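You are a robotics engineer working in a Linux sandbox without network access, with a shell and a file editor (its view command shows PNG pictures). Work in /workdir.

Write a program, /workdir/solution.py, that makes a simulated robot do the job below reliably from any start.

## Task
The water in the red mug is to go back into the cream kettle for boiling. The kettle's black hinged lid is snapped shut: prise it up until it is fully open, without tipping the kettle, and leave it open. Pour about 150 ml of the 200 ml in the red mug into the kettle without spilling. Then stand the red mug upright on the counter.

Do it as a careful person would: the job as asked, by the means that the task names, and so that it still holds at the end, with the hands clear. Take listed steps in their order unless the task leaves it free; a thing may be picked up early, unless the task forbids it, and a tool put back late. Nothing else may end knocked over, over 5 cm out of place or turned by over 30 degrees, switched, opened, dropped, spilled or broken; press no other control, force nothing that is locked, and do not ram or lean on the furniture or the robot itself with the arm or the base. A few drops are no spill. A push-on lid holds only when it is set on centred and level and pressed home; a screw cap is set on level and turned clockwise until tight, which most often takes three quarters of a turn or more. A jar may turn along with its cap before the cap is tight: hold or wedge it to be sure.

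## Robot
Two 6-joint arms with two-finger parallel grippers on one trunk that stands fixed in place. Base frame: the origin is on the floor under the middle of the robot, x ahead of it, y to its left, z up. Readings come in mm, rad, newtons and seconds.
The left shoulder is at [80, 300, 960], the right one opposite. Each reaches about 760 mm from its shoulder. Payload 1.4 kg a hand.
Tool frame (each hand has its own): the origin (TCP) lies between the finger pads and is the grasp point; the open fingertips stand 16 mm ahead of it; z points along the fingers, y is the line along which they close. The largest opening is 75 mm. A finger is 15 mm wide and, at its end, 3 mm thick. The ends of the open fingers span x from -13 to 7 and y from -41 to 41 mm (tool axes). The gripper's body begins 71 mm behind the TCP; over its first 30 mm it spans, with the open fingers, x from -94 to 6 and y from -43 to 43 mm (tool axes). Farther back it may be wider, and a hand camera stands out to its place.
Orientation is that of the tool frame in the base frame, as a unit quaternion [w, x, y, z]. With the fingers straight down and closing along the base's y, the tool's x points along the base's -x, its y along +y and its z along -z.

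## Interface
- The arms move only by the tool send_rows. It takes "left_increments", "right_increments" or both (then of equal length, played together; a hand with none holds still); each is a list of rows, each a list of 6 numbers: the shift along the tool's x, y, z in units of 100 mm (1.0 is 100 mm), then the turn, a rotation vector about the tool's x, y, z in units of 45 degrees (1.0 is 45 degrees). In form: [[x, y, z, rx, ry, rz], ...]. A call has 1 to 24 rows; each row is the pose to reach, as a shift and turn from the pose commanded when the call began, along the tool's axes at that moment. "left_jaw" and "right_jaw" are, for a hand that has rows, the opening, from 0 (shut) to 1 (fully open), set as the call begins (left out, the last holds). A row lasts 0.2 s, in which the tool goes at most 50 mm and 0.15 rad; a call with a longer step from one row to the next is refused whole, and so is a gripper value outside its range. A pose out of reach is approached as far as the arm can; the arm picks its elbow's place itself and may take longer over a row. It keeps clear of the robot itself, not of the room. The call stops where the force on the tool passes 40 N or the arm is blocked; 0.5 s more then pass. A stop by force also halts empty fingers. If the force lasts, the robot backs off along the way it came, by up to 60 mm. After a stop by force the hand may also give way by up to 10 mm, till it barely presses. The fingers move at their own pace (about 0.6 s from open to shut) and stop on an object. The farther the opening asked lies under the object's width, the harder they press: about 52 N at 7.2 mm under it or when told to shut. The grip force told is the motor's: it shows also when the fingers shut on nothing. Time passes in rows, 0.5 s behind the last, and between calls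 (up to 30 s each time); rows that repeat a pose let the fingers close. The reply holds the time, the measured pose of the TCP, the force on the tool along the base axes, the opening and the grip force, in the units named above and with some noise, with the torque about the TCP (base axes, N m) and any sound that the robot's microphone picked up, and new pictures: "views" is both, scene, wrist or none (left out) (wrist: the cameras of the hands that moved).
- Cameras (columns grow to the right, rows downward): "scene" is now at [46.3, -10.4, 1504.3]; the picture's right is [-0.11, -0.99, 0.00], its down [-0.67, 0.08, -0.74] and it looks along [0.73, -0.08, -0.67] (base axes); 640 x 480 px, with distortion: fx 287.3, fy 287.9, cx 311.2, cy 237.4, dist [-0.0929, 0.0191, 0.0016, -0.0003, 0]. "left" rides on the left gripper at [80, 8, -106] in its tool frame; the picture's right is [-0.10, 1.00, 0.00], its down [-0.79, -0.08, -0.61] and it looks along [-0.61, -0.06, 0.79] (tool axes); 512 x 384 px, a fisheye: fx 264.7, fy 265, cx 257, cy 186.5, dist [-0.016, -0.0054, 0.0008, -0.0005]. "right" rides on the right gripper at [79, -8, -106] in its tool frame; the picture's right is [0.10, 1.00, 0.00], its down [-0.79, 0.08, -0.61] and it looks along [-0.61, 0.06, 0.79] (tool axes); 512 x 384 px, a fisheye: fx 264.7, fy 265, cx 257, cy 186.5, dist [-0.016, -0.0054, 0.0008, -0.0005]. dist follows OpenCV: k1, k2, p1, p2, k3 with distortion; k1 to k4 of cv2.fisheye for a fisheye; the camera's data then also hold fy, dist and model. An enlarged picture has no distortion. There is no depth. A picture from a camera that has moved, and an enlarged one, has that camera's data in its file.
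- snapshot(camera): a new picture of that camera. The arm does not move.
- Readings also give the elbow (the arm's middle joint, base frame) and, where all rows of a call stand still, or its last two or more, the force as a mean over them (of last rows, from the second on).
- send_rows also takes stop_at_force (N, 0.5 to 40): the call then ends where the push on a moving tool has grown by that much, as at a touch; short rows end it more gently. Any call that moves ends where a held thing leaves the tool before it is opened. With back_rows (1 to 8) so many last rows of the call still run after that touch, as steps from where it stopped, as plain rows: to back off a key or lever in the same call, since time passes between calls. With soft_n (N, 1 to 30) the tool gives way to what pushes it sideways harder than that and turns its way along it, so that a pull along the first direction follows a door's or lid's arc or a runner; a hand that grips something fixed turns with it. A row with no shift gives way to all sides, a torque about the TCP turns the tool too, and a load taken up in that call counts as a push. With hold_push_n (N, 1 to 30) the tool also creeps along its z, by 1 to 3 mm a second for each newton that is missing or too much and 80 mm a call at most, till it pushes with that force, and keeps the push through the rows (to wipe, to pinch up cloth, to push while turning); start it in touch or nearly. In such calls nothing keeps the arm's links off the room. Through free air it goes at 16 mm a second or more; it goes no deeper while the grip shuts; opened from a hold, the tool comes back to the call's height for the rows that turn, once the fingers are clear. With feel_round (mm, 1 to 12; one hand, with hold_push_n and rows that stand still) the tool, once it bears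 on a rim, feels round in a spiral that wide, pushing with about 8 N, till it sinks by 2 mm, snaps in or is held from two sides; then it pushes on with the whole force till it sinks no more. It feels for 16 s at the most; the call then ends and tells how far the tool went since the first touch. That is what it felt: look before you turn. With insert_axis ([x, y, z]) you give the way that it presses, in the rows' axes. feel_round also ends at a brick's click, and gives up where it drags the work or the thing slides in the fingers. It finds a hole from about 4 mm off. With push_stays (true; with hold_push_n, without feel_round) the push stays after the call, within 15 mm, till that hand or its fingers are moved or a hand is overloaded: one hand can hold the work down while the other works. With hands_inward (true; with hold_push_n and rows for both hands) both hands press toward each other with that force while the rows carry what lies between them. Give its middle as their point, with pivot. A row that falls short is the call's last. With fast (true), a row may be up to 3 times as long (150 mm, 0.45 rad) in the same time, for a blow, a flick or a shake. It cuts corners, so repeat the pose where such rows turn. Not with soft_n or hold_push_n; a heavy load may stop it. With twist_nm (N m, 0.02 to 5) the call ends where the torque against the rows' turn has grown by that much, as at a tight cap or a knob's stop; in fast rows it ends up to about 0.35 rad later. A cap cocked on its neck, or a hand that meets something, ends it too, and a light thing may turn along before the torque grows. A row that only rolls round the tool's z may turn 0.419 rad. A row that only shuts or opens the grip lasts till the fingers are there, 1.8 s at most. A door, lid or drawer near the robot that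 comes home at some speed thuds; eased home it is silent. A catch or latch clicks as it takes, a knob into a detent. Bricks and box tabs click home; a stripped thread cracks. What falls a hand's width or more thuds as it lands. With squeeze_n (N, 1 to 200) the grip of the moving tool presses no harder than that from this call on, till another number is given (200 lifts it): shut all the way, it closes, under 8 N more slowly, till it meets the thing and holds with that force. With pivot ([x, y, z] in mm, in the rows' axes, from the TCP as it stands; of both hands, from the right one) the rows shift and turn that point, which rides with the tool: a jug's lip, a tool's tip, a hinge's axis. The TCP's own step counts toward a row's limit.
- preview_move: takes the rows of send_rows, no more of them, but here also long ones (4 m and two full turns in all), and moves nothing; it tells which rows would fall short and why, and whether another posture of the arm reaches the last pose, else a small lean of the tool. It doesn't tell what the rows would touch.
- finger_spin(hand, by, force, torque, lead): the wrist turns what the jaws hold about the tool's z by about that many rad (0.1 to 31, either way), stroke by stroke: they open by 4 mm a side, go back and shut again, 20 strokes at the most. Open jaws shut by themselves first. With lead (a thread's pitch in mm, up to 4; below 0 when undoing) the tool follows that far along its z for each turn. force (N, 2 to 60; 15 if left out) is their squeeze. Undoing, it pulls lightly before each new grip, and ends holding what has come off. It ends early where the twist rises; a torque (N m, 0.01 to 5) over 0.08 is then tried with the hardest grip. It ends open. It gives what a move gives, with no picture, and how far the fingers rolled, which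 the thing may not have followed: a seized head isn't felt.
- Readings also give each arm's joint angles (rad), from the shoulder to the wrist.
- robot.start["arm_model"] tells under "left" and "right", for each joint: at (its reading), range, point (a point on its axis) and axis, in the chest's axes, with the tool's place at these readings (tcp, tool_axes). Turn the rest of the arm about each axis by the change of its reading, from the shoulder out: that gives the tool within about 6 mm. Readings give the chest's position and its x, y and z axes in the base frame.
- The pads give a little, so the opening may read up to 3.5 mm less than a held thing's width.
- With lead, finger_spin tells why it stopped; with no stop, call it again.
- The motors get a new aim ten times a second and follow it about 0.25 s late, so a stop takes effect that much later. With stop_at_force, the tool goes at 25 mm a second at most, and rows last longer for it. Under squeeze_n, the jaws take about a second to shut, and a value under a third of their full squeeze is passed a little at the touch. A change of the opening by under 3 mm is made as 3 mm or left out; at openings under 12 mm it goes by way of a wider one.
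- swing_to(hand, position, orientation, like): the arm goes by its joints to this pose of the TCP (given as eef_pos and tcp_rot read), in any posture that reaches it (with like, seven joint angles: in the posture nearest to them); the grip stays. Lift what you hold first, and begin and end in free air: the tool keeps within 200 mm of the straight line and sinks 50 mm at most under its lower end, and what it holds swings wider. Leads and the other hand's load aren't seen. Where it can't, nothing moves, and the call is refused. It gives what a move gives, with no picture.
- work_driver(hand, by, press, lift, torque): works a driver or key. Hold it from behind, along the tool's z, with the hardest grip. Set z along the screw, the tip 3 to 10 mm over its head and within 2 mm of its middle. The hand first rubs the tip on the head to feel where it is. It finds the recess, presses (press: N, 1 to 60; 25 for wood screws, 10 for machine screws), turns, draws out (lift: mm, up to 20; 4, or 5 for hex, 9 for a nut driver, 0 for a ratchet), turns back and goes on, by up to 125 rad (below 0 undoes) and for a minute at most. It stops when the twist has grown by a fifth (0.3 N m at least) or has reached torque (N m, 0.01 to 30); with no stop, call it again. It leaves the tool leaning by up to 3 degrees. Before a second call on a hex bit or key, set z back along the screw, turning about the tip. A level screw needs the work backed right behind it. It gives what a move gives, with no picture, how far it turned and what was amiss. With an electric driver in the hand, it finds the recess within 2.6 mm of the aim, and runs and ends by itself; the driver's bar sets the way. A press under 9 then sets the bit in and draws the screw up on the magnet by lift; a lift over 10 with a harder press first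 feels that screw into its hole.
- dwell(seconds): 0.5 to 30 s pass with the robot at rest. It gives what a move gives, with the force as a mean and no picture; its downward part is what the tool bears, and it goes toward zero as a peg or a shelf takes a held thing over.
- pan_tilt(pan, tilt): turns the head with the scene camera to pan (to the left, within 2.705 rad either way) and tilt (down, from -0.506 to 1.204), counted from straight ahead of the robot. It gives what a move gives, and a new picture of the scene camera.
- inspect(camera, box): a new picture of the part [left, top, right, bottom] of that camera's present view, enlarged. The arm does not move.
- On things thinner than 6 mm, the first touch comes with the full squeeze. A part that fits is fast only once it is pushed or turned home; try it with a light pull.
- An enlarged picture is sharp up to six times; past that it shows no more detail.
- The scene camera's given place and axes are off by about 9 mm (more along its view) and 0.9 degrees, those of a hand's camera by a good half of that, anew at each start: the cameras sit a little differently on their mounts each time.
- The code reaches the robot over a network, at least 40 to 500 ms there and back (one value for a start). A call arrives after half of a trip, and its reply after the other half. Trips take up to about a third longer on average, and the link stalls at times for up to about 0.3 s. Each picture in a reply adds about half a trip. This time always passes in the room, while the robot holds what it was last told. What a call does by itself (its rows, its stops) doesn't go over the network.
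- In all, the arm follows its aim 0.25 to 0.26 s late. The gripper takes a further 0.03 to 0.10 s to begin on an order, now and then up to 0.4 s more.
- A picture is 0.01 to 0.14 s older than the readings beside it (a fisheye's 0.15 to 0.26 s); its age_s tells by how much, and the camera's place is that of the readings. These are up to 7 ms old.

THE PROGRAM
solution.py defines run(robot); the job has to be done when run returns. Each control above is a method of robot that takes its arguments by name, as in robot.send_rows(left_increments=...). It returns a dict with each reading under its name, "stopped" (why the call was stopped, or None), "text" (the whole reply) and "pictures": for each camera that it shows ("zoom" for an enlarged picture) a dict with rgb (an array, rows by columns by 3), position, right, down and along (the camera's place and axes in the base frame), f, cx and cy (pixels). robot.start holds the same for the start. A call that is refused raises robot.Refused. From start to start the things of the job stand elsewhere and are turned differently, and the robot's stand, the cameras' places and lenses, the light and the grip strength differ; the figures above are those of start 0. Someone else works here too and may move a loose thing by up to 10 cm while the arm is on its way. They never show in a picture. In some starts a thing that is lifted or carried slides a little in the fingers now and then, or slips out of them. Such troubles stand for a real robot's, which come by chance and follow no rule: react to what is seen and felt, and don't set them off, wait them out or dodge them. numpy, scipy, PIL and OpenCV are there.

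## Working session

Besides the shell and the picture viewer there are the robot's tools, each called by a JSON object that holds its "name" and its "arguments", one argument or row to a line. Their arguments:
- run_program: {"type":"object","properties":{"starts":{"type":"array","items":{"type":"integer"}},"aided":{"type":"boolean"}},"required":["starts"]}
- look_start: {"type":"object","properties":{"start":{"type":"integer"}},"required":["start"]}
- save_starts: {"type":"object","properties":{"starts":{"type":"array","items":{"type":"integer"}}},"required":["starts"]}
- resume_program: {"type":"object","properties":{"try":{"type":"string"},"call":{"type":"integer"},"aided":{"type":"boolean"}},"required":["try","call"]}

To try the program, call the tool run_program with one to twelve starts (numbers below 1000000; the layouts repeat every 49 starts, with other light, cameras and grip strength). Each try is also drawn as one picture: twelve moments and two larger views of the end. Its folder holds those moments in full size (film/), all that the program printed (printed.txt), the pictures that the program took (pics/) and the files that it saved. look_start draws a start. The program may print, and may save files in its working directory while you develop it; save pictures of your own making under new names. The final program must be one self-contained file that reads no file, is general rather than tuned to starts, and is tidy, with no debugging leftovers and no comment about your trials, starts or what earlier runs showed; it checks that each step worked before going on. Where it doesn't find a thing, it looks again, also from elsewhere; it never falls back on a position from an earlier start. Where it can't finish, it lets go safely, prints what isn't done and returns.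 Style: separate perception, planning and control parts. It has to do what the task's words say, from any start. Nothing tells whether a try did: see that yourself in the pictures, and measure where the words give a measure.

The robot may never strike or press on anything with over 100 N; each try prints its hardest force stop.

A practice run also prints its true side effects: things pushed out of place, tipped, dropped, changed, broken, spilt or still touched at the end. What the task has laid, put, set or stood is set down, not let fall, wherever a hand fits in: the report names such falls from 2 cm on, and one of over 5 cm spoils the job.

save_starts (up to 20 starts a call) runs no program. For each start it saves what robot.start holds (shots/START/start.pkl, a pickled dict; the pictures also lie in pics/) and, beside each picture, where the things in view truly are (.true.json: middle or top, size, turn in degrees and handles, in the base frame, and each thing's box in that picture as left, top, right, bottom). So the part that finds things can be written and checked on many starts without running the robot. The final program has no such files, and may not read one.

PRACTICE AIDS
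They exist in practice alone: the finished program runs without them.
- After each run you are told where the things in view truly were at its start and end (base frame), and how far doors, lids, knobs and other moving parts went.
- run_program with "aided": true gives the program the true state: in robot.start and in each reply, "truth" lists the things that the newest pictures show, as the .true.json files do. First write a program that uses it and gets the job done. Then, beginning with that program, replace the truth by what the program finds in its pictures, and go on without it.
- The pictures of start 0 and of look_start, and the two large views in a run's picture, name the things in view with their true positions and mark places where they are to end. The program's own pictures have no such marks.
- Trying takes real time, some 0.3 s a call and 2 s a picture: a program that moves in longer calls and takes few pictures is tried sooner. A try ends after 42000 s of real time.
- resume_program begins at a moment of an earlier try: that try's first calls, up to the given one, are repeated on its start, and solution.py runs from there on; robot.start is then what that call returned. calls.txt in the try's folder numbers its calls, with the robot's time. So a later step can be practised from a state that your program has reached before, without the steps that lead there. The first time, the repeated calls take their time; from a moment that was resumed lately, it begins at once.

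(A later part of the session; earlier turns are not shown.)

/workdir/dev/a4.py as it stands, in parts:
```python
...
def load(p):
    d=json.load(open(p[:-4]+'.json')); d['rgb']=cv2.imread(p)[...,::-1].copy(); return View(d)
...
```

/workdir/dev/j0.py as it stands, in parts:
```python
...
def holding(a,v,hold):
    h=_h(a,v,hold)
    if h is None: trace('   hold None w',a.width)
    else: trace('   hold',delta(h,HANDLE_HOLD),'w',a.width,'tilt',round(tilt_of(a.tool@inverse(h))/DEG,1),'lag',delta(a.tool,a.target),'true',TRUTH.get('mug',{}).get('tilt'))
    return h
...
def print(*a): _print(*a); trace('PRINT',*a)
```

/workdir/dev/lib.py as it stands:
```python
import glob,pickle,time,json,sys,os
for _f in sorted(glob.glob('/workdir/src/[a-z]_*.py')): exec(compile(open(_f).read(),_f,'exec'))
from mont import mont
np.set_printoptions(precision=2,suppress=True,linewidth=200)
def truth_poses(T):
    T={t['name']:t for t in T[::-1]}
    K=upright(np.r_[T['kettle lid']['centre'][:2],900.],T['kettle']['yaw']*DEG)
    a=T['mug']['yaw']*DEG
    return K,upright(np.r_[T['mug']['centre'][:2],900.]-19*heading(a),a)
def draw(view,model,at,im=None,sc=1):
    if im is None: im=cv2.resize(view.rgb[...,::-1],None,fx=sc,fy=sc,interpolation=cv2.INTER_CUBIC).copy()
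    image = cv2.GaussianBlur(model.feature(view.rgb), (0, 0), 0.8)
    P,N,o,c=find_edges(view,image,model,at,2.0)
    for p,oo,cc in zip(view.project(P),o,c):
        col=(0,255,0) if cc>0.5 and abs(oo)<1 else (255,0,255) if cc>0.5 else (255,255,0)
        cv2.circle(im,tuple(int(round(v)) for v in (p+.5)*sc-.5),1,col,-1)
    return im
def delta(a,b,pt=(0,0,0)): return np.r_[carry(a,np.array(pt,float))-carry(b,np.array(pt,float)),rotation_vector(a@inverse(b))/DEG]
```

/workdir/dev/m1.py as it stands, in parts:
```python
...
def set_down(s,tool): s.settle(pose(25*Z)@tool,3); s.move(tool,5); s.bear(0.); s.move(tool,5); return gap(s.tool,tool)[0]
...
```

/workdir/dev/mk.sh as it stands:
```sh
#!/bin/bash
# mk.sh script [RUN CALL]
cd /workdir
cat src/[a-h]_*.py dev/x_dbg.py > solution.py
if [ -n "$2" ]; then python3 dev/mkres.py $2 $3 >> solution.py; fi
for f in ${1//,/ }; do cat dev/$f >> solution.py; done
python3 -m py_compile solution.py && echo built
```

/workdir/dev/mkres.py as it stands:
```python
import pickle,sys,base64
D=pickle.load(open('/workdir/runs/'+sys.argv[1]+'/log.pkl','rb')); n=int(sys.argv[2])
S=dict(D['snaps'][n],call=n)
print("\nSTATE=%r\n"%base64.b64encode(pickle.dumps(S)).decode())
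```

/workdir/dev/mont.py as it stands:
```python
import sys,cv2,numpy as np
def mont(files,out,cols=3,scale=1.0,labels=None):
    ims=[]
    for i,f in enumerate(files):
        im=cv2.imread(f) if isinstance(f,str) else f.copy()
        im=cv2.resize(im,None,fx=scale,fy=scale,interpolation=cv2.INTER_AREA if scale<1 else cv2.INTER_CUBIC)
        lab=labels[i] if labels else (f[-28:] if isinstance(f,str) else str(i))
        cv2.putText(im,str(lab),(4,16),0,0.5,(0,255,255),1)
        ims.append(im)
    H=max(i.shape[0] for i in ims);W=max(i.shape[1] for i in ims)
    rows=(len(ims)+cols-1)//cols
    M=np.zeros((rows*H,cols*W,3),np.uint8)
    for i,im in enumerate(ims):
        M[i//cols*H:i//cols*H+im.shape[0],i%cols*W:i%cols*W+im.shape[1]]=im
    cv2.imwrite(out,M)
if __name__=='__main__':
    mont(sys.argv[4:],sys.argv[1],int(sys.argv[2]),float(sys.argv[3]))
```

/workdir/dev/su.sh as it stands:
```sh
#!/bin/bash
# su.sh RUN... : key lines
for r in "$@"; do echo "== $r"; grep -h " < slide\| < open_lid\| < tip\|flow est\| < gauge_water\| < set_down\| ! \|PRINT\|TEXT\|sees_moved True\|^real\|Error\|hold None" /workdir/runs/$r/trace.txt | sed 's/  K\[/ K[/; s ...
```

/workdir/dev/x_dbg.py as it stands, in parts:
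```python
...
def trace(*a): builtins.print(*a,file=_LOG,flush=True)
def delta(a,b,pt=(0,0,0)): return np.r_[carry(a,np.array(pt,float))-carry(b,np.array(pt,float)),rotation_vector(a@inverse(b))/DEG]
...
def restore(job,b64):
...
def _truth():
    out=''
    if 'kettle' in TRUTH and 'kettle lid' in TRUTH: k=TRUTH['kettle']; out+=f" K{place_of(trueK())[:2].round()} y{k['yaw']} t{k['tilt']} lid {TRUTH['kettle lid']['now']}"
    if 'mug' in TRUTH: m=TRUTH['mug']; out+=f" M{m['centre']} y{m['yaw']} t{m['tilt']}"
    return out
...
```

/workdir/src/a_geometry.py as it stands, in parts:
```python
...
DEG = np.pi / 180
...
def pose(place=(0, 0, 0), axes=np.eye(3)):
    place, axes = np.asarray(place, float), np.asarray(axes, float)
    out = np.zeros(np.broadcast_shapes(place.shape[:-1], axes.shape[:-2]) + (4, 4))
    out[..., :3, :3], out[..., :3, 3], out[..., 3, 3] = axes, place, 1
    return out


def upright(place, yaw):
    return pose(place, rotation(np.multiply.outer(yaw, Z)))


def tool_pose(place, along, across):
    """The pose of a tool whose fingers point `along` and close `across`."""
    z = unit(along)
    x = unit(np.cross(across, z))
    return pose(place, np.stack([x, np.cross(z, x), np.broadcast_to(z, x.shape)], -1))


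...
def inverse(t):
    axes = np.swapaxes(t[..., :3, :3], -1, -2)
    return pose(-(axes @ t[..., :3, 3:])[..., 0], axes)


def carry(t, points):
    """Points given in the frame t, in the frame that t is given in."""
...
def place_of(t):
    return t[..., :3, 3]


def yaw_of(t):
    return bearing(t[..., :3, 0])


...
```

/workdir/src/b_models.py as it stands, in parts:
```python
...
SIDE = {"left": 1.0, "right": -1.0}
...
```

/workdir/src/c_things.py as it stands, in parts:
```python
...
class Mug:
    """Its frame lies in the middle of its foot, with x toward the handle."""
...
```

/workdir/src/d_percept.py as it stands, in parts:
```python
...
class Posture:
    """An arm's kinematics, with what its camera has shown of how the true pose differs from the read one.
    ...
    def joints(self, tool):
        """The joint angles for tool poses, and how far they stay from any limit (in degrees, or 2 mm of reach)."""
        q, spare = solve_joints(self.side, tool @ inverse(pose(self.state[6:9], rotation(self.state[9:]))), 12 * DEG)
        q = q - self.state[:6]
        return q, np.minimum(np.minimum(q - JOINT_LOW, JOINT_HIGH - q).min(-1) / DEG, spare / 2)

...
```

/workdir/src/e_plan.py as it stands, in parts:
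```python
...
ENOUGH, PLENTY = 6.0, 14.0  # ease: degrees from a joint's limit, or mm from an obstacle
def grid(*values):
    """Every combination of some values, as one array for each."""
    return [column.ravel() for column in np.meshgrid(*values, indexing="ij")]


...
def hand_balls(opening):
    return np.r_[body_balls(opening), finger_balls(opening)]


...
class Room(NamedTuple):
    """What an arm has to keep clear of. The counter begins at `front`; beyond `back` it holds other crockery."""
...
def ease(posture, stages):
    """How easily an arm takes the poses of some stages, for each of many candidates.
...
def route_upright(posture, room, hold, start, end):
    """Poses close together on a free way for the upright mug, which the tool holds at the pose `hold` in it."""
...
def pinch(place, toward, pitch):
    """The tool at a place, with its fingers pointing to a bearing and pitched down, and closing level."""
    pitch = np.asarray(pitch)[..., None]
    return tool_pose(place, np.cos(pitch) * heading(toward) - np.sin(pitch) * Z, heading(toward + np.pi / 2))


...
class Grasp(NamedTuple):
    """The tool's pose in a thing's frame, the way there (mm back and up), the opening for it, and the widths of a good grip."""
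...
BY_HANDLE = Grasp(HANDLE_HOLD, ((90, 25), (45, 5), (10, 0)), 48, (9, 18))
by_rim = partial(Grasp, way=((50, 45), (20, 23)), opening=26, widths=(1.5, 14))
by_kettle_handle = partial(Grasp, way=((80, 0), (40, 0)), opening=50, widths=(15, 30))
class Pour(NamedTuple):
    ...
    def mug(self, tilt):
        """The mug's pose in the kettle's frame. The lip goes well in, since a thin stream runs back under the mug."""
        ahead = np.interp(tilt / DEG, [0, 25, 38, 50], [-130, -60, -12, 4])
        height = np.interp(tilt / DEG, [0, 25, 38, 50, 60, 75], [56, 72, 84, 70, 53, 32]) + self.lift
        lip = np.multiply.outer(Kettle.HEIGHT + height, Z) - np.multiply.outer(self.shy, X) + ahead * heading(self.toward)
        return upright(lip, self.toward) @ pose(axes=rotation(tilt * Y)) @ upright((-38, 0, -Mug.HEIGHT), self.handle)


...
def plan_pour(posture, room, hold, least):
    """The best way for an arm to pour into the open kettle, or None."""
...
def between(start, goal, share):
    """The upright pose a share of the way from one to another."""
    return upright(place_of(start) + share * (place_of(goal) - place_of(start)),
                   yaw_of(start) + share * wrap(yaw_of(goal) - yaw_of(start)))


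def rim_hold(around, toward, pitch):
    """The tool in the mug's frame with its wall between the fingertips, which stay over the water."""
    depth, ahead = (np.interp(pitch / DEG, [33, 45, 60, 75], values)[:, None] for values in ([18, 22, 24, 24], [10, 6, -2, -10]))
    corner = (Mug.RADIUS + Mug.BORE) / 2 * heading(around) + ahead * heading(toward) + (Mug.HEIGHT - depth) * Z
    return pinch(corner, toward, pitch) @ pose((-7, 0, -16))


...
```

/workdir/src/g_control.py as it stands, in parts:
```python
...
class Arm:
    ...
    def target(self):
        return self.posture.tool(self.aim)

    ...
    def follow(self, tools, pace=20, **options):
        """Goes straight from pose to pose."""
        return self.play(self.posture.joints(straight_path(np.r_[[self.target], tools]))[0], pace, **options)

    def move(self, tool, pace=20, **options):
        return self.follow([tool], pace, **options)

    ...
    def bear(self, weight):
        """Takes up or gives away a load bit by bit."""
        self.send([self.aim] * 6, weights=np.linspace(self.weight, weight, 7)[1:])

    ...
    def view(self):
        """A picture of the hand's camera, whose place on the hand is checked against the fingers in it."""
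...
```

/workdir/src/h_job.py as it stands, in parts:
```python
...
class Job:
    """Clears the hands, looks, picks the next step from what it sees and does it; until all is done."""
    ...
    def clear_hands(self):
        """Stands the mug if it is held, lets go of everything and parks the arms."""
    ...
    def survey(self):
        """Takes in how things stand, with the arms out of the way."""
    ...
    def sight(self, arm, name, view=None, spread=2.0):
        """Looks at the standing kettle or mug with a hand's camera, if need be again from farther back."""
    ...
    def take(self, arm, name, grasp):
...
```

View /workdir/runs/039_start115/film.png

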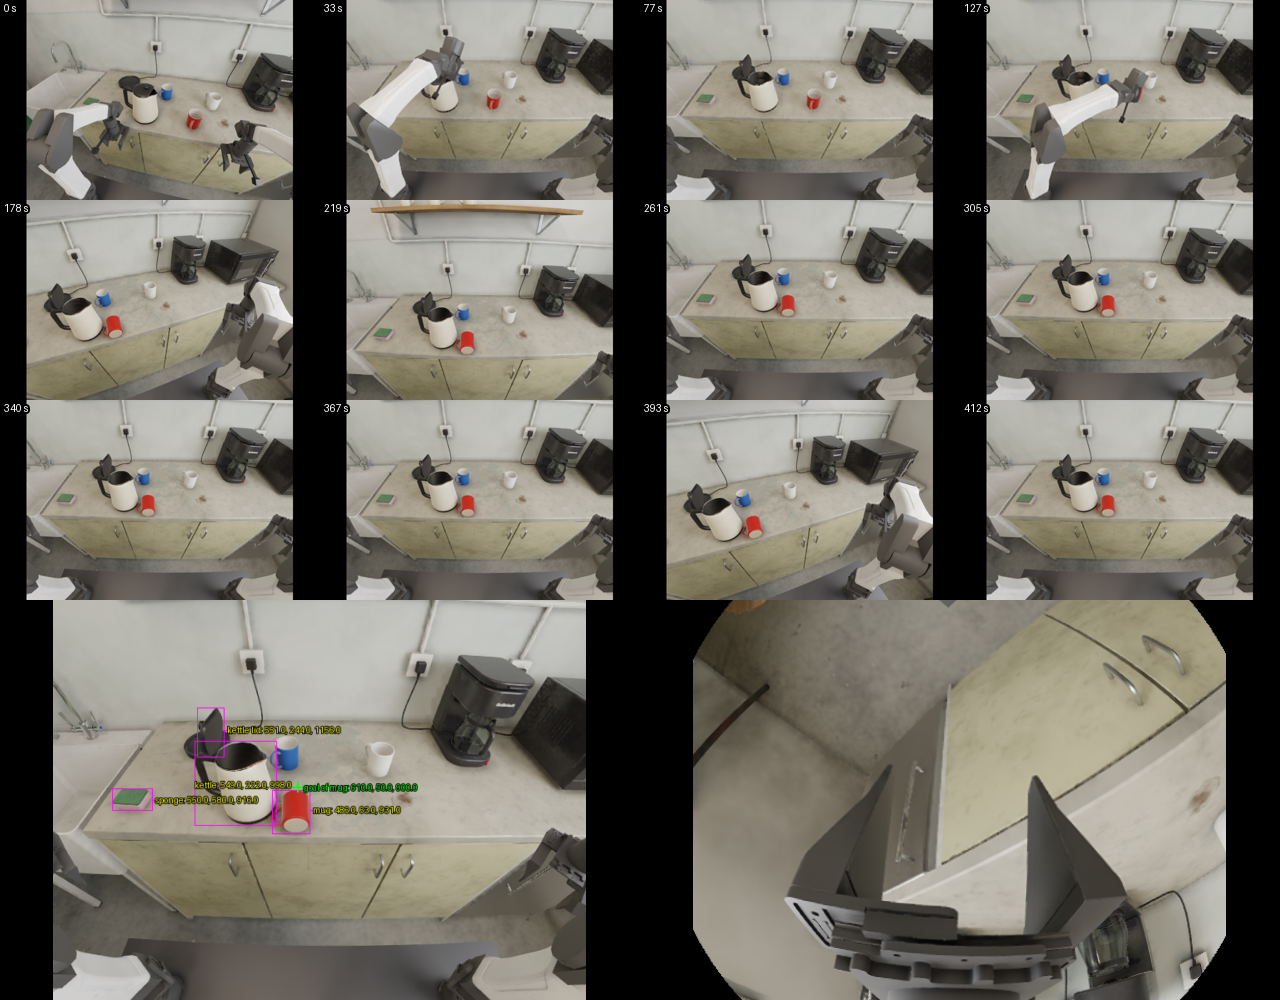

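```bash
cd /workdir && sed -n 55,64p runs/039_start115/calls.txt | cut -c1-220; ls runs/039_start115 runs/039_start115/pics | head -30 | tr '\n' ' '; echo; W=230 dev/su.sh 039_start121 039_start128 039_start120 | grep -v "PRINT Trouble: the kettle's"
```

```text
55 120.0 s send_rows
56 121.2 s send_rows
57 123.7 s send_rows
58 126.7 s send_rows
59 127.9 s send_rows
60 128.3 s inspect
61 131.5 s send_rows
62 132.5 s swing_to
63 133.8 s pan_tilt
64 134.4 s inspect
runs/039_start115: calls.txt film film.png log.pkl pics printed.txt solution.py trace.txt  runs/039_start115/pics: 000_left.json 000_left.png 000_right.json 000_right.png 000_scene.json 000_scene.png 006_scene.json 006_scene.png 007_zoom.json 007_zoom.png 008_zoom.json 008_zoom.png 012_zoom.json 012_zoom.png 013_left.json 013_left.png 017_left.json 017_left.png 020_left.json 
== 039_start121
52s #24 < slide right goal [609. 201.] -112 open 50 pitch 15 left [-1.8 -0.2 -0.6 -0.2  1.1 -0.4] K[599. 203.] y-114.0 t0 lid -0.0 M[681, -152, 947] y179.0 t0
97s #45 < slide right goal [608. 196.] -74 open 50 pitch 15 left [ 2.  -2.3  0.4  0.  -0.3 -0.4] K[604. 197.] y-75.0 t0 lid -0.0 M[681, -152, 947] y179.0 t0
156s #74 < open_lid left askew 30 face -1 steep 66 K[607. 193.] y-76.0 t0 lid 82.0 M[681, -152, 947] y179.0 t0
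203s #103 < slide right goal [577. -82.] 168 open 48 pitch 33 left [ 0.3 -3.1 -0.7 -0.5 -0.1 -0.4] K[607. 193.] y-76.0 t0 lid 82.0 M[557, -76, 948] y168.0 t0
   flow est tilt 73.7 lag [-0.4  0.5  0.8 -0.1 -0.1 -0.2] K[607. 193.] y-76.0 t0 lid 82.0 M[589, 258, 1148] y178.0 t74
293s #154 < tip left [340. -75.  10.   0.] 38.0->73.7 K[607. 193.] y-76.0 t0 lid 82.0 M[590, 264, 1163] y-176.0 t43
306s #160 < gauge_water 51.2 True K[607. 193.] y-76.0 t0 lid 82.0 M[317, 156, 1021] y97.0 t1
320s #167 < set_down -0.0 [ 0.6  0.3 -0.  -0.4 -0.4  0.1] K[607. 193.] y-76.0 t0 lid 82.0 M[559, -75, 948] y168.0 t1
PRINT Giving up: too many tries. Not done: putting the kettle back.
real 3476 calls 219 in calls 3309
== 039_start128
41s #22 < slide left goal [559. 117.] 67 open 50 pitch 15 left [ 1.8  3.5  6.9 -0.3 -0.8  0.4] K[575. 141.] y69.0 t0 lid -0.0 M[601, -130, 947] y60.0 t0
114s #74 ! open_lid Trouble('the right hand does not get to the kettle') K[575. 141.] y69.0 t0 lid -0.0 M[601, -130, 947] y60.0 t0
PRINT Trouble: the right hand does not get to the kettle.
160s #94 < slide left goal [569. 115.] 61 open 50 pitch 15 left [ 1.2  2.8  1.5  0.4 -0.3  0.3] K[582. 144.] y61.0 t0 lid -0.0 M[601, -130, 947] y60.0 t0
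219s #124 < open_lid left askew -30 face 1 steep 55 K[582. 144.] y61.0 t0 lid 81.9 M[601, -130, 947] y60.0 t0
264s #145 < slide right goal [ 556. -172.] 139 open 26 pitch 33 left [-0.4  2.4 -0.7  0.1 -0.1  0.4] K[582. 144.] y61.0 t0 lid 82.0 M[531, -133, 949] y133.0 t3
   flow est tilt 73.4 lag [ 2.9 -0.  -2.9  0.3  0.   0.1] K[582. 144.] y61.0 t0 lid 82.0 M[537, 89, 1156] y162.0 t75
337s #184 < tip left [10. 90. 10. 12.] 38.0->73.7 K[582. 144.] y61.0 t0 lid 81.9 M[534, 82, 1179] y162.0 t44
348s #189 < gauge_water 47.6 True K[582. 144.] y61.0 t0 lid 81.9 M[324, 142, 1030] y101.0 t1
362s #197 < set_down -1.6 [ 1.3 -1.4 -1.6 -0.8 -0.4  0.3] K[582. 144.] y61.0 t0 lid 81.9 M[559, -131, 948] y128.0 t1
415s #226 < slide left goal [559. 117.] 97 open 50 pitch 15 left [ 1.4  3.4 -2.   1.  -0.   0.8] K[561. 159.] y98.0 t0 lid 81.8 M[561, -132, 947] y128.0 t0
PRINT Done: the lid is open, the mug stands, and 154 ml were poured, going by the level in the mug.
real 3175 calls 233 in calls 3078
== 039_start120
43s #20 < slide left goal [517. 129.] 61 open 50 pitch 15 left [ 3.7  4.4 -4.7  1.2 -0.5  0.7] K[522. 131.] y65.0 t0 lid -0.0 M[539, -120, 947] y180.0 t0
108s #50 < open_lid left askew -25 face 1 steep 66 K[527. 135.] y66.0 t0 lid 82.0 M[539, -120, 947] y180.0 t0
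   flow est tilt 73.1 lag [ 0.2 -1.4  3.   0.8  0.1 -0.1] K[527. 135.] y66.0 t0 lid 82.0 M[535, 55, 1148] y-149.0 t72
192s #92 < tip right [60. 75. 22.  0.] 38.0->73.7 K[527. 135.] y66.0 t0 lid 82.0 M[535, 49, 1165] y-154.0 t40
203s #97 < gauge_water 64.0 True K[527. 135.] y66.0 t0 lid 82.0 M[312, 76, 1022] y-96.0 t7
224s #108 < set_down 2.5 [15.   5.2  2.5  2.2 -5.9 -0.4] K[527. 135.] y66.0 t0 lid 82.0 M[556, -116, 950] y179.0 t4
271s #131 < slide left goal [572. 129.] 91 open 50 pitch 15 left [ 0.7  1.1  3.7  0.6 -0.9 -0.2] K[547. 117.] y83.0 t0 lid 81.8 M[556, -114, 947] y-178.0 t0
PRINT Done: the lid is open, the mug stands, and 137 ml were poured, going by the level in the mug.
real 2787 calls 138 in calls 2731
```

```bash
cd /workdir && grep -h "< survey" runs/039_start121/trace.txt | cut -c1-200 | uniq -f3 | head -9; sed -n '/114s #74/q;p' runs/039_start128/trace.txt | sed -n '/> open_lid/,$p' | cut -c1-150; grep -n "hold \|read_water\|flow" runs/039_start120/trace.txt | cut -c1-170
```

```text
9s #7 < survey K[609. 201.] 178 lid 0 M[ 707. -162.] 178 water 201  K[597. 210.] y178.0 t0 lid -0.0 M[681.0, -152.0, 947.0] y179.0 t0
64s #31 < survey K[608. 196.] -114 lid 0 M[ 707. -162.] 178 water 201  K[599. 203.] y-114.0 t0 lid -0.0 M[681.0, -152.0, 947.0] y179.0 t0
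108s #52 < survey K[612. 191.] -75 lid 0 M[ 707. -162.] 178 water 201  K[604. 197.] y-75.0 t0 lid -0.0 M[681.0, -152.0, 947.0] y179.0 t0
163s #79 < survey K[619. 187.] -76 lid 82 M[ 707. -162.] 178 water 201  K[607. 193.] y-76.0 t0 lid 82.0 M[681.0, -152.0, 947.0] y179.0 t0
214s #110 < survey K[619. 187.] -76 lid 82 M[583. -88.] 168 water 201  K[607. 193.] y-76.0 t0 lid 82.0 M[558.0, -75.0, 947.0] y169.0 t0
331s #174 < survey K[619. 186.] -76 lid 82 M[583. -89.] 167 water 51  K[607. 193.] y-76.0 t0 lid 82.0 M[558.0, -76.0, 947.0] y167.0 t0
346s #180 < survey K[619. 187.] -76 lid 82 M[583. -89.] 167 water 51  K[607. 193.] y-76.0 t0 lid 82.0 M[558.0, -76.0, 947.0] y167.0 t0
52s #29 > open_lid
64s #30 > sees_moved
64s #31 < sees_moved False  K[575. 141.] y69.0 t0 lid -0.0 M[601.0, -130.0, 947.0] y60.0 t0
   look Kettle 0.76 span 60 off [11.1 18.8 -3.7 -1.3  0.7 -1.7]
   look Kettle 0.58 span 23 off [-4.7 -1.9  4.8  0.2  1.1  1. ]
   look Kettle 0.59 span 13 off [-1.3  0.9 -0.8 -0.2  0.3  0.2]
   look Kettle 0.65 span 12 off [-3.6  0.8  0.7  0.4  0.3  1. ]
   look Kettle 0.53 span 12 off [ 3.5  0.9 -0.4  0.1 -0.3 -1.2]
   look Kettle 0.55 span 12 off [-0.4  0.7 -0.4  0.1 -0.  -0.2]
   look Kettle 0.55 span 12 off [ 0.2 -0.1  0.1  0.   0.  -0.3]
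46:   hold [ 4.2  1.1  0.5 -0.1 -1.   1.6] w 12.2 tilt 1.3 lag [ 2.5 -0.5  2.8  0.5 -0.8  0.2] true 1
52:   hold [ 5.   1.1  1.  -0.1 -1.3  1.3] w 12.2 tilt 1.4 lag [-0.9 -0.1  5.3  0.6 -0.9 -0. ] true 2
55:   hold [4.8 0.8 1.5 0.4 1.  0.2] w 12.2 tilt 23.7 lag [ 0.8  1.8 -0.3  0.5 -0.3  0.2] true 25
58:   hold [5.  0.9 2.1 0.6 0.7 0.4] w 12.2 tilt 37.4 lag [-0.2  1.6  5.1  1.  -0.4  0.2] true 38
61:   flow est tilt 73.1 lag [ 0.2 -1.4  3.   0.8  0.1 -0.1]  K[527. 135.] y66.0 t0 lid 82.0 M[535.0, 55.0, 1148.0] y-149.0 t72
65:   hold [ 3.2  0.9  1.5 -0.2  6.4 -0.3] w 12.0 tilt 5.5 lag [-0.2 -1.5  4.   0.3 -0.3 -0.3] true 7
66:202s #95 > read_water
68:203s #97 < read_water 64.05  K[527. 135.] y66.0 t0 lid 82.0 M[312.0, 76.0, 1022.0] y-96.0 t7
73:   hold [ 2.2  0.7  1.4 -0.   9.4  1. ] w 12.0 tilt 5.2 lag [-0.2  0.5  6.3  0.7 -0.9  0.2] true 8
```

```bash
cd /workdir && cat > dev/k6.py <<'E'

@guarded
def run(robot):
    J=restore(Job(robot),STATE); arm=J.arms[J.taken.side]
    def show(tag):
        s=arm.side; trace('RES',tag,LAST['clock'],'w',LAST[s+'_width'],'G',LAST[s+'_grasp_force'],'F',LAST[s+'_force'],'at',place_of(arm.tool).round(),_truth()[-38:])
    show('start')
    plan=plan_pour(arm.posture,J.room,J.hold,ENOUGH)
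    tools=route_upright(arm.posture,J.room,J.hold,arm.target@inverse(J.hold),J.room.kettle@plan.mug(0.0))@J.hold
    trace('RES way',[tuple(p) for p in place_of(tools)[::3].round()], len(tools))
    try:
        for k in range(0,len(tools),3):
            arm.follow(tools[k:k+3],22); v=arm.view(); h=arm.holding(v,J.hold); show(k)
            if h is None: break
    except Trouble as e: trace('RES trouble',e); show('after')
E
dev/mk.sh j0.py,k6.py 039_start115 59
```

```text
built
```

{"name": "resume_program", "arguments": {
  "try": "039_start115",
  "call": 59,
  "aided": true
}}

```text
start 115: the program ran to its end; ended at 135 s after 4 calls; force stops 0; side effects: mug red tipped; spilled 199 ml or g; mug red was dropped, not set down; something was spilt; picture: runs/040_start115/film.png
truly, at the start (base frame, mm): kettle lid middle [544.0, 193.0, 1099.0], turned to -0.0 degrees (shut 0.0, open 82.0); mug middle [514.0, -95.0, 947.0], turned 161.0 degrees; kettle middle [548.0, 221.0, 998.0], turned 83.0 degrees; tea counter top [610.0, 50.0, 900.0], turned -90.0 degrees; sponge middle [550.0, 580.0, 916.0]; mug middle [725.0, -220.0, 947.0], turned 38.0 degrees
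truly, at the end (base frame, mm): kettle lid middle [551.0, 244.0, 1156.0], turned to 82.0 degrees (shut 0.0, open 82.0); mug middle [499.0, 50.0, 931.0], turned 88.0 degrees; kettle middle [549.0, 222.0, 998.0], turned 83.0 degrees; tea counter top [610.0, 50.0, 900.0], turned -90.0 degrees; mug middle [725.0, -220.0, 947.0], turned 38.0 degrees; mug middle [725.0, 100.0, 947.0], turned 136.0 degrees
truly, parts that move: kettle lid turns from 0 (shut) to 82 (open) degrees: -0 at the start, -0 to 82 on the way, 82 at the end
```

```bash
cd /workdir && grep -h "RES\|hold " runs/040_start115/trace.txt | cut -c1-330 | sed 's/np.float64//g'; grep -h "TEXT\|hold \|< take\|! " runs/036_start106/trace.txt runs/036_start113/trace.txt | cut -c1-200 | head -30
```

```text
RES start 127.9 w 12.3 G 54.7 F [0.5, -1.0, -2.8] at [ 462.  -83. 1021.] 82.0 M[519.0, -98.0, 1016.0] y160.0 t1
RES way [((458.0), (-76.0), (1028.0)), ((451.0), (-58.0), (1047.0)), ((444.0), (-40.0), (1065.0)), ((437.0), (-23.0), (1083.0)), ((431.0), (-5.0), (1101.0)), ((425.0), np
   hold [ 5.6 -0.6  1.8  0.6 -2.1  0.3] w 12.3 tilt 0.8 lag [ 1.1 -0.5 -6.8  0.5  0.4  0.4] true 2
RES 0 131.8 w 12.3 G 55.4 F [2.9, -3.9, -1.7] at [ 454.  -64. 1034.] 82.0 M[510.0, -78.0, 1027.0] y163.0 t2
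RES trouble the left arm was stopped: stopped in row 5 (left hand): the held thing left the tool; the commanded pose is now the measured one
RES after 134.9 w 0.0 G 37.0 F [-3.3, 4.3, -4.5] at [ 470.  -62. 1135.] d 82.0 M[499.0, 50.0, 931.0] y88.0 t89
33s #18 < take left width 22.0  K[544. 208.] y121.0 t0 lid -0.0 M[478.0, -73.0, 947.0] y82.0 t0
136s #65 < take right width 6.6  K[556. 220.] y62.0 t0 lid 82.0 M[483.0, -69.0, 948.0] y86.0 t1
188s #95 < take left width 12.6  K[556. 220.] y62.0 t0 lid 82.0 M[472.0, -75.0, 948.0] y117.0 t1
   TEXT 193.5 ['stopped in row 10 (left hand): the held thing left the tool; the commanded pose is now the measured one']
194s #99 ! pour_mug Trouble('the left arm was stopped: stopped in row 10 (left hand): the held thing left the tool; the commanded pose is now the measured one')  K[556. 220.] y62.0 t0 lid 82.0 M[478.0
241s #120 < take right width 6.4  K[556. 220.] y62.0 t0 lid 82.0 M[483.0, -43.0, 948.0] y90.0 t1
292s #149 < take left width 12.6  K[556. 220.] y62.0 t0 lid 82.0 M[478.0, -57.0, 949.0] y130.0 t1
   hold [ 2.7 -1.9  0.4 -0.6  5.5 -0.5] w 12.8 tilt 5.5 lag [ 2.2 -0.8  1.4 -0.4 -0.5 -0.2] true 10
   hold [ 0.  -1.7  0.  -0.5 10.5 -0.4] w 12.6 tilt 4.5 lag [ 0.5 -0.3  0.6 -0.3 -0.4  0.2] true 10
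   hold [ 0.7 -1.3 -0.9  0.1 11.8 -0.5] w 12.6 tilt 24.2 lag [ 0.6 -1.6  1.8  0.  -0.4 -0.2] true 24
   hold [ 1.  -1.2 -0.8  0.4 12.  -0.5] w 12.6 tilt 37.3 lag [ 0.5 -0.8 -0.   0.1 -0.6 -0.3] true 39
   hold [ 2.3 -1.9  0.4 -0.3 11.  -1.2] w 12.4 tilt 2.7 lag [-2.5 -0.6 -2.9 -0.1  1.8  0.1] true 2
   hold [ 2.1 -1.9  0.1 -0.6 11.1 -0.8] w 12.4 tilt 7.4 lag [-1.9  0.5 -3.   0.1  0.5  0.3] true 13
395s #202 < take left width 22.0  K[559. 221.] y62.0 t0 lid 81.8 M[489.0, -65.0, 947.0] y130.0 t0
122s #54 < take right width 6.7  K[540. 143.] y8.0 t0 lid 82.0 M[577.0, -154.0, 948.0] y-61.0 t1
184s #83 < take right width 12.9  K[540. 143.] y8.0 t0 lid 82.0 M[564.0, -183.0, 949.0] y-117.0 t1
   hold [-4.6  0.5  0.3 -0.1  5.2  0.7] w 12.9 tilt 5.1 lag [-0.4  1.8  1.8  0.7 -0.8  0.5] true 7
   hold [-2.9  0.7  1.3 -0.2  4.8  0.5] w 12.9 tilt 1.3 lag [ 0.1  1.3  3.2  0.8 -0.3 -0.1] true 2
204s #93 ! pour_mug Trouble('the kettle is not where it was')  K[540. 143.] y8.0 t0 lid 82.0 M[357.0, 191.0, 1104.0] y-85.0 t2
   hold [-4.7  0.2  0.5 -0.2  8.8  0.8] w 12.9 tilt 3.6 lag [ 1.   2.   4.1  0.1 -0.9  0. ] true 6
297s #133 < take right width 12.9  K[540. 143.] y8.0 t0 lid 82.0 M[571.0, -177.0, 949.0] y-118.0 t2
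   hold [ 5.9  0.  31.3  6.6 27.7  1.5] w 14.1 tilt 27.8 lag [ 0.9  4.5  5.4  1.4 -0.8  0.7] true 34
305s #137 ! pour_mug Trouble('the mug has slid in the fingers')  K[540. 143.] y8.0 t0 lid 82.0 M[555.0, -188.0, 975.0] y-116.0 t34
   hold [ 6.4 -0.8 30.4  3.7 34.2  0.7] w 14.1 tilt 17.4 lag [ 0.2  0.7  2.5  0.3 -0.1  0.2] true 25
395s #181 < take right width 12.9  K[540. 143.] y8.0 t0 lid 82.0 M[586.0, -179.0, 948.0] y-123.0 t1
   hold [ 0.8  0.6  2.2  0.4  7.3 -0.1] w 12.9 tilt 7.8 lag [ 0.5  1.7  1.7  0.5 -0.2  0.4] true 10
   hold [-1.6  0.9  2.  -0.3  7.2 -0.2] w 12.9 tilt 1.5 lag [ 2.1  2.1  2.   0.6 -0.7  0. ] true 2
   hold [-1.1  0.5  1.7  0.1  7.2 -1.1] w 12.9 tilt 25.7 lag [  4.5   2.2 -10.   -1.    0.8  -0.4] true 26
   hold [-0.6  0.6  1.9 -0.1  7.  -1.1] w 12.9 tilt 38.2 lag [-0.   1.1 -3.8 -0.2  0.4 -0.5] true 41
   hold [-0.3  1.   2.4 -0.2  7.1 -0.1] w 12.9 tilt 0.4 lag [-0.3  1.3  0.  -0.1  0.3  0.4] true 2
```

```bash
cd /workdir && sed -n 24,32p runs/039_start115/calls.txt | tr '\n' ';'; echo; cat dev/mkres.py; cat > dev/k7.py <<'E'

def hook(sign,inward,pitch=0.,x=47.5,zc=7.,z=80.):
    along=np.cos(pitch)*sign*Y-np.sin(pitch)*Z
    xs=-X if inward else X
    return tool_pose((x,0,z),along,np.cross(along,xs))@pose(-zc*Z)
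@guarded
def run(robot):
    J=restore(Job(robot),STATE); J.survey()
    cands=[]
    if MODE=='rim':
        for a in range(45,316,15):
            for w in (1,-1):
                for p in (45,60):
                    cands.append(by_rim(rim_hold(np.array([a*DEG]),np.array([a*DEG+w*np.pi/2]),np.array([p*DEG]))[0]))
    else:
        cands=[Grasp(hook(s,True,p*DEG),((90,25),(45,5),(25,0)),30,(4,20)) for s in (1,-1) for p in (0,5)]
    best=None
    for side,po in J.postures.items():
        for g in cands:
            m=po.joints(np.array([J.room.mug@t for t in g.tools()+[g.hold]]+[pose((-30,0,h))@J.room.mug@g.hold for h in (100,220)]))[1].min()
            if best is None or m>best[0]: best=(m,side,g)
    m,side,g=best; arm=J.arms[side]; trace('RES pick',side,round(m),place_of(g.hold),g.hold[:3,2])
    def show(tag):
        s=arm.side; trace('RES',tag,LAST['clock'],'w',LAST[s+'_width'],'G',LAST[s+'_grasp_force'],'F',LAST[s+'_force'],'at',place_of(arm.tool).round(),_truth()[-38:])
    try:
        J.take(arm,'mug',g); show('taken'); at=J.sight(arm,'mug',arm.view()); hold=inverse(at)@arm.tool; arm.load_middle=carry(inverse(hold),Mug.CENTRE)
        trace('RES pre',delta(hold,g.hold)); arm.bear(5.0); top=arm.target
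        for way in ((0,0,70),(-15,30,130),(-30,60,200),(-30,-40,200),(0,0,40)):
            arm.move(pose(way)@top,15); h=arm.holding(arm.view(),hold); show(way)
            if h is not None: trace('RES    hold',delta(h,hold))
        arm.set_down(at@hold); arm.weight=0.; J.clear_hands(); J.survey()
    except Trouble as e: trace('RES trouble',e); show('after')
E
echo "MODE='rim'" > dev/mode.py; dev/mk.sh j0.py,mode.py,k7.py 039_start115 25
```

```text
24 58.6 s send_rows;25 60.8 s send_rows;26 65.5 s send_rows;27 69.5 s send_rows;28 70.8 s pan_tilt;29 71.4 s inspect;30 77.1 s inspect;31 83.3 s send_rows;32 87.1 s send_rows;
import pickle,sys,base64
D=pickle.load(open('/workdir/runs/'+sys.argv[1]+'/log.pkl','rb')); n=int(sys.argv[2])
S=dict(D['snaps'][n],call=n)
print("\nSTATE=%r\n"%base64.b64encode(pickle.dumps(S)).decode())
built
```

```bash
cd /workdir && dev/mk.sh j0.py,mode.py,k7.py 039_start115 27
```

```text
built
```

{"name": "resume_program", "arguments": {
  "try": "039_start115",
  "call": 27,
  "aided": true
}}

```text
start 115: the program ran to its end; ended at 150 s after 39 calls; force stops 0; side effects: none; picture: runs/041_start115/film.png
truly, at the start (base frame, mm): kettle lid middle [544.0, 193.0, 1099.0], turned to -0.0 degrees (shut 0.0, open 82.0); mug middle [514.0, -95.0, 947.0], turned 161.0 degrees; kettle middle [548.0, 221.0, 998.0], turned 83.0 degrees; tea counter top [610.0, 50.0, 900.0], turned -90.0 degrees; sponge middle [550.0, 580.0, 916.0]; mug middle [725.0, -220.0, 947.0], turned 38.0 degrees
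truly, at the end (base frame, mm): kettle lid middle [551.0, 244.0, 1156.0], turned to 82.0 degrees (shut 0.0, open 82.0); mug middle [520.0, -95.0, 947.0], turned 157.0 degrees; kettle middle [549.0, 222.0, 998.0], turned 83.0 degrees; tea counter top [610.0, 50.0, 900.0], turned -90.0 degrees; sponge middle [550.0, 580.0, 916.0]
truly, parts that move: kettle lid turns from 0 (shut) to 82 (open) degrees: -0 at the start, -0 to 82 on the way, 82 at the end
```

```bash
cd /workdir && grep -h "RES\|held " runs/041_start115/trace.txt | cut -c1-200
```

```text
RES pick right -15 [-18.4  32.7  89.3] [-0.6 -0.4 -0.7]
RES taken 98.9 w 7.3 G 55.7 F [-2.1, -0.7, 1.5] at [ 528. -137.  988.]  82.0 M[517.0, -93.0, 948.0] y157.0 t0
RES pre [ 0.2 -1.5 -0.6 -0.6 -0.2  3.6]
   held 0.84
RES (0, 0, 70) 106.0 w 7.2 G 54.4 F [-3.4, -1.3, -6.6] at [ 528. -138. 1060.] 82.0 M[517.0, -96.0, 1016.0] y156.0 t2
RES    hold [ 0.2  1.   0.3 -1.4 -0.8  0.3]
   held 0.81
RES (-15, 30, 130) 109.7 w 7.2 G 55.1 F [0.2, -1.2, -4.2] at [ 514. -108. 1120.] 82.0 M[502.0, -69.0, 1075.0] y156.0 t2
RES    hold [-0.1  0.9 -0.  -1.3 -0.9  0.4]
   held 0.82
RES (-30, 60, 200) 113.5 w 7.2 G 54.9 F [2.4, 0.7, -2.6] at [ 486.  -85. 1164.] 82.0 M[471.0, -49.0, 1115.0] y156.0 t2
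RES    hold [-0.   0.8  0.1 -1.4 -0.8  0.5]
   held 0.82
RES (-30, -40, 200) 117.6 w 7.2 G 54.7 F [3.2, 1.5, -0.3] at [ 500. -178. 1187.] 2.0 M[482.0, -137.0, 1138.0] y157.0 t2
RES    hold [-0.2  0.6  0.1 -1.3 -0.9  0.5]
   held 0.86
RES (0, 0, 40) 122.8 w 7.2 G 55.2 F [0.8, -0.7, -3.9] at [ 530. -137. 1032.]  82.0 M[521.0, -97.0, 988.0] y156.0 t2
RES    hold [ 0.   0.9  0.  -1.3 -0.8  0.5]
```

```bash
cd /workdir && python3 - <<'E'
s=open('dev/k7.py').read()
s=s.replace("    else:\n        cands=[Grasp(hook","    elif MODE=='handle': cands=[BY_HANDLE]\n    else:\n        cands=[Grasp(hook")
s=s.replace("for side,po in J.postures.items():\n","for side,po in J.postures.items():\n        if side not in SIDES: continue\n")
s=s.replace("for t in g.tools()+[g.hold]]+[pose((-30,0,h))@J.room.mug@g.hold for h in (100,220)]","for t in g.tools()+[g.hold]]+[pose((-30,0,h))@J.room.mug@g.hold for h in (100,150)]")
open('dev/k7.py','w').write(s)
E
echo "MODE='handle'; SIDES=['right']" > dev/mode.py; dev/mk.sh j0.py,mode.py,k7.py 039_start115 27
```

```text
built
```

{"name": "resume_program", "arguments": {
  "try": "039_start115",
  "call": 27,
  "aided": true
}}

```text
start 115: the program ran to its end; ended at 154 s after 40 calls; force stops 0; side effects: none; picture: runs/042_start115/film.png
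truly, at the start (base frame, mm): kettle lid middle [544.0, 193.0, 1099.0], turned to -0.0 degrees (shut 0.0, open 82.0); mug middle [514.0, -95.0, 947.0], turned 161.0 degrees; kettle middle [548.0, 221.0, 998.0], turned 83.0 degrees; tea counter top [610.0, 50.0, 900.0], turned -90.0 degrees; sponge middle [550.0, 580.0, 916.0]; mug middle [725.0, -220.0, 947.0], turned 38.0 degrees
truly, at the end (base frame, mm): kettle lid middle [551.0, 244.0, 1156.0], turned to 82.0 degrees (shut 0.0, open 82.0); mug middle [515.0, -93.0, 947.0], turned 161.0 degrees; kettle middle [549.0, 222.0, 998.0], turned 83.0 degrees; tea counter top [610.0, 50.0, 900.0], turned -90.0 degrees; sponge middle [550.0, 580.0, 916.0]
truly, parts that move: kettle lid turns from 0 (shut) to 82 (open) degrees: -0 at the start, -0 to 82 on the way, 82 at the end
```

```bash
cd /workdir && grep -h "RES" runs/042_start115/trace.txt | cut -c1-200
```

```text
RES pick right 30 [59.  0. 49.] [-0.8  0.  -0.5]
RES taken 102.3 w 12.3 G 55.4 F [-2.7, -2.6, -0.8] at [463. -81. 949.]  82.0 M[514.0, -95.0, 948.0] y161.0 t0
RES pre [ 2.9  0.7  1.  -0.  -0.4  1. ]
RES (0, 0, 70) 109.4 w 12.2 G 55.2 F [0.9, 1.3, -3.4] at [ 464.  -78. 1019.] 82.0 M[515.0, -94.0, 1016.0] y161.0 t1
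RES    hold [-0.1  0.   0.4 -0.1 -0.8  0.4]
RES (-15, 30, 130) 113.1 w 12.2 G 55.1 F [0.7, 0.3, -3.9] at [ 447.  -49. 1082.] 82.0 M[497.0, -68.0, 1078.0] y160.0 t1
RES    hold [-0.4  0.2  0.6 -0.3 -0.5  0.4]
RES (-30, 60, 200) 116.9 w 12.2 G 55.7 F [2.0, 1.2, -2.2] at [ 428.  -25. 1143.] 82.0 M[476.0, -45.0, 1138.0] y160.0 t1
RES    hold [ 0.3  0.2  0.4 -0.7 -0.3  0.6]
RES (-30, -40, 200) 121.1 w 12.2 G 55.2 F [-0.1, 1.6, -4.2] at [ 433. -118. 1148.] 2.0 M[479.0, -135.0, 1143.0] y161.0 t1
RES    hold [-0.   0.3  0.1 -0.6  0.1  0.5]
RES (0, 0, 40) 126.3 w 12.3 G 55.8 F [-1.2, -2.1, -5.3] at [462. -80. 991.]  82.0 M[513.0, -97.0, 984.0] y161.0 t4
RES    hold [-1.2 -0.   0.4 -0.   2.5  0.1]
```

```bash
cd /workdir && echo "MODE='handle'; SIDES=['left']" > dev/mode.py; dev/mk.sh j0.py,mode.py,k7.py 039_start115 27
```

```text
built
```

{"name": "resume_program", "arguments": {
  "try": "039_start115",
  "call": 27,
  "aided": true
}}

```text
start 115: the program ran to its end; ended at 167 s after 49 calls; force stops 0; side effects: none; picture: runs/043_start115/film.png
truly, at the start (base frame, mm): kettle lid middle [544.0, 193.0, 1099.0], turned to -0.0 degrees (shut 0.0, open 82.0); mug middle [514.0, -95.0, 947.0], turned 161.0 degrees; kettle middle [548.0, 221.0, 998.0], turned 83.0 degrees; tea counter top [610.0, 50.0, 900.0], turned -90.0 degrees; sponge middle [550.0, 580.0, 916.0]; mug middle [725.0, -220.0, 947.0], turned 38.0 degrees
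truly, at the end (base frame, mm): kettle lid middle [551.0, 244.0, 1156.0], turned to 82.0 degrees (shut 0.0, open 82.0); mug middle [517.0, -98.0, 947.0], turned 159.0 degrees; kettle middle [549.0, 222.0, 998.0], turned 83.0 degrees; tea counter top [610.0, 50.0, 900.0], turned -90.0 degrees; sponge middle [550.0, 580.0, 916.0]
truly, parts that move: kettle lid turns from 0 (shut) to 82 (open) degrees: -0 at the start, -0 to 82 on the way, 82 at the end
```

```bash
cd /workdir && grep -h "RES" runs/043_start115/trace.txt | cut -c1-200
```

```text
RES pick left 22 [59.  0. 49.] [-0.8  0.  -0.5]
RES taken 115.3 w 12.3 G 55.2 F [-3.2, 2.3, -0.4] at [463. -83. 952.]  82.0 M[517.0, -97.0, 949.0] y160.0 t2
RES pre [ 5.  -0.5  0.9  0.3 -0.8 -0. ]
RES (0, 0, 70) 122.4 w 12.3 G 55.2 F [-1.6, 2.2, -7.3] at [ 462.  -82. 1019.] 82.0 M[518.0, -98.0, 1014.0] y159.0 t2
RES    hold [-0.5  0.4  0.6 -0.  -0.5  0.2]
RES (-15, 30, 130) 126.3 w 12.3 G 54.8 F [-1.7, 1.3, -6.7] at [ 447.  -52. 1076.] 82.0 M[502.0, -69.0, 1073.0] y159.0 t2
RES    hold [-0.3  0.3  0.9 -0.2 -1.2  0.5]
RES (-30, 60, 200) 130.3 w 12.3 G 54.7 F [1.0, -2.2, -1.7] at [ 432.  -23. 1148.] 82.0 M[485.0, -39.0, 1145.0] y159.0 t2
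RES    hold [-0.3  0.3  0.4 -0.1 -0.7  0.6]
RES (-30, -40, 200) 134.2 w 12.3 G 55.2 F [0.5, 0.0, -3.2] at [ 415. -100. 1123.] 2.0 M[471.0, -115.0, 1117.0] y160.0 t2
RES    hold [-0.6  0.2  0.6 -0.4 -1.   0.7]
RES (0, 0, 40) 139.0 w 12.3 G 54.6 F [-0.6, -0.2, -3.0] at [462. -83. 996.]  82.0 M[518.0, -99.0, 993.0] y159.0 t1
RES    hold [-0.2  0.4  0.5  0.1 -0.9  0.2]
```

```bash
cd /workdir && cat > dev/k6.py <<'E'

@guarded
def run(robot):
    J=restore(Job(robot),STATE); arm=J.arms[J.taken.side]
    def show(tag):
        s=arm.side; trace('RES',tag,LAST['clock'],'w',LAST[s+'_width'],'G',LAST[s+'_grasp_force'],'F',LAST[s+'_force'],'at',place_of(arm.tool).round(),_truth()[-38:])
    show('start'); top=arm.target
    try:
        for way in ((-10,-25,0),(-20,-50,0),(-30,-75,0),(-30,-75,30),(-30,-75,60),(-30,-75,100)):
            arm.move(pose(way)@top,15); h=arm.holding(arm.view(),J.hold); show(way)
            if h is None: break
    except Trouble as e: trace('RES trouble',e); show('after')
E
dev/mk.sh j0.py,k6.py 039_start115 59
```

```text
built
```

{"name": "resume_program", "arguments": {
  "try": "039_start115",
  "call": 59,
  "aided": true
}}

```text
start 115: the program ran to its end; ended at 134 s after 4 calls; force stops 0; side effects: mug red tipped; spilled 197 ml or g; something was spilt; picture: runs/044_start115/film.png
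truly, at the start (base frame, mm): kettle lid middle [544.0, 193.0, 1099.0], turned to -0.0 degrees (shut 0.0, open 82.0); mug middle [514.0, -95.0, 947.0], turned 161.0 degrees; kettle middle [548.0, 221.0, 998.0], turned 83.0 degrees; tea counter top [610.0, 50.0, 900.0], turned -90.0 degrees; sponge middle [550.0, 580.0, 916.0]; mug middle [725.0, -220.0, 947.0], turned 38.0 degrees
truly, at the end (base frame, mm): kettle lid middle [551.0, 244.0, 1156.0], turned to 82.0 degrees (shut 0.0, open 82.0); mug middle [539.0, -141.0, 956.0], turned 89.0 degrees; kettle middle [549.0, 222.0, 998.0], turned 83.0 degrees; tea counter top [610.0, 50.0, 900.0], turned -90.0 degrees; mug middle [725.0, -220.0, 947.0], turned 38.0 degrees; mug middle [725.0, 100.0, 947.0], turned 136.0 degrees
truly, parts that move: kettle lid turns from 0 (shut) to 82 (open) degrees: -0 at the start, -0 to 82 on the way, 82 at the end
```

```bash
cd /workdir && grep -h "RES" runs/044_start115/trace.txt | cut -c1-200
```

```text
RES start 127.9 w 12.3 G 54.7 F [0.5, -1.0, -2.8] at [ 462.  -83. 1021.] 82.0 M[519.0, -98.0, 1016.0] y160.0 t1
RES (-10, -25, 0) 131.0 w 12.3 G 54.8 F [-1.4, 2.8, -4.3] at [ 450. -107. 1024.] 2.0 M[507.0, -122.0, 1018.0] y160.0 t1
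RES trouble the left arm was stopped: stopped in row 5 (left hand): the held thing left the tool; the commanded pose is now the measured one
RES after 134.2 w 0.0 G 37.2 F [-0.8, 2.3, -2.4] at [ 463. -149. 1093.] 82.0 M[538.0, -142.0, 956.0] y91.0 t89
```

```bash
cd /workdir && cat > dev/b1.py <<'E'
from lib import *
D=pickle.load(open('runs/039_start121/log.pkl','rb')); n=max(D['snaps']); S=D['snaps'][n]
room=Room(*S['job']['room'][2]); home=S['job']['home']; print(place_of(room.kettle),yaw_of(room.kettle)/DEG,room.front,room.back,place_of(home),yaw_of(home)/DEG)
def posts(learnt):
    P={s:Posture(s) for s in SIDE}
    if learnt:
        for s in P: P[s].__dict__.update(S['arms'][s]['_posture'])
    return P
print({s:(p.state[:6]/DEG).round(1).tolist()+p.state[6:9].round().tolist() for s,p in posts(1).items()})
def scan(P,room,share):
    aside, pitch = grid(np.arange(-90, 91, 15) * DEG, np.array([15, 30, 45]) * DEG)
    g = by_kettle_handle(pinch((124, 0, 120), np.pi + aside, pitch) @ pose(3 * Z)); balls=hand_balls(50); far=g.tools()[0]
    ks=[between(room.kettle,home,p) for p in np.linspace(0,share,5)]; out=[]
    for s,po in P.items():
        way=[(ks[0],far)]+[(k,g.hold) for k in ks]+[(ks[-1],far)]
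        e=ease(po,[(k@t,room._replace(kettle=k),balls,0) for k,t in way]); i=e.argmax(); out.append(f'{s} {e[i]:.1f} a{aside[i]/DEG:.0f} p{pitch[i]/DEG:.0f}')
    return out
for learnt in (1,0):
  for name,r in (('asis',room),('nomug',room._replace(mug=upright((583,-300,900),0.))),('back+',room._replace(back=900))):
    print(learnt,name,[scan(posts(learnt),r,sh) for sh in (1,.7,.4,.2)])
E
dev/r b1
```

```text
[618.29 187.51 899.34] -76.33727144964028 484.0 777.0887638303867 [608.61 201.12 900.  ] 177.72343279693078
{'left': [-1.0, -0.3, 1.0, 0.3, 1.7, -0.2, -8.0, -5.0, 5.0], 'right': [0.4, -0.3, 0.0, -0.8, -0.9, 0.7, 2.0, -8.0, -3.0]}
1 asis [['left -12.7 a-75 p30', 'right -58.4 a-15 p15'], ['left 5.9 a-75 p15', 'right -8.7 a-30 p15'], ['left 5.9 a-75 p15', 'right 1.4 a-75 p15'], ['left 5.9 a-75 p15', 'right 5.9 a-75 p15']]
1 nomug [['left -12.7 a-75 p30', 'right -58.4 a-15 p15'], ['left 5.9 a-75 p15', 'right -8.7 a-30 p15'], ['left 5.9 a-75 p15', 'right 10.0 a-60 p15'], ['left 5.9 a-75 p15', 'right 10.0 a-60 p15']]
1 back+ [['left -12.7 a-75 p30', 'right -58.4 a-15 p15'], ['left 5.9 a-75 p15', 'right -8.7 a-30 p15'], ['left 5.9 a-75 p15', 'right 1.4 a-75 p15'], ['left 5.9 a-75 p15', 'right 5.9 a-75 p15']]
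0 asis [['left -12.1 a-75 p15', 'right -53.6 a-15 p15'], ['left 5.9 a-75 p15', 'right -8.1 a-30 p15'], ['left 5.9 a-75 p15', 'right 5.9 a-75 p15'], ['left 5.9 a-75 p15', 'right 5.9 a-75 p15']]
0 nomug [['left -12.1 a-75 p15', 'right -53.6 a-15 p15'], ['left 5.9 a-75 p15', 'right -8.1 a-30 p15'], ['left 5.9 a-75 p15', 'right 10.0 a-60 p15'], ['left 5.9 a-75 p15', 'right 10.0 a-60 p15']]
0 back+ [['left -12.1 a-75 p15', 'right -53.6 a-15 p15'], ['left 5.9 a-75 p15', 'right -8.1 a-30 p15'], ['left 5.9 a-75 p15', 'right 5.9 a-75 p15'], ['left 5.9 a-75 p15', 'right 5.9 a-75 p15']]
```

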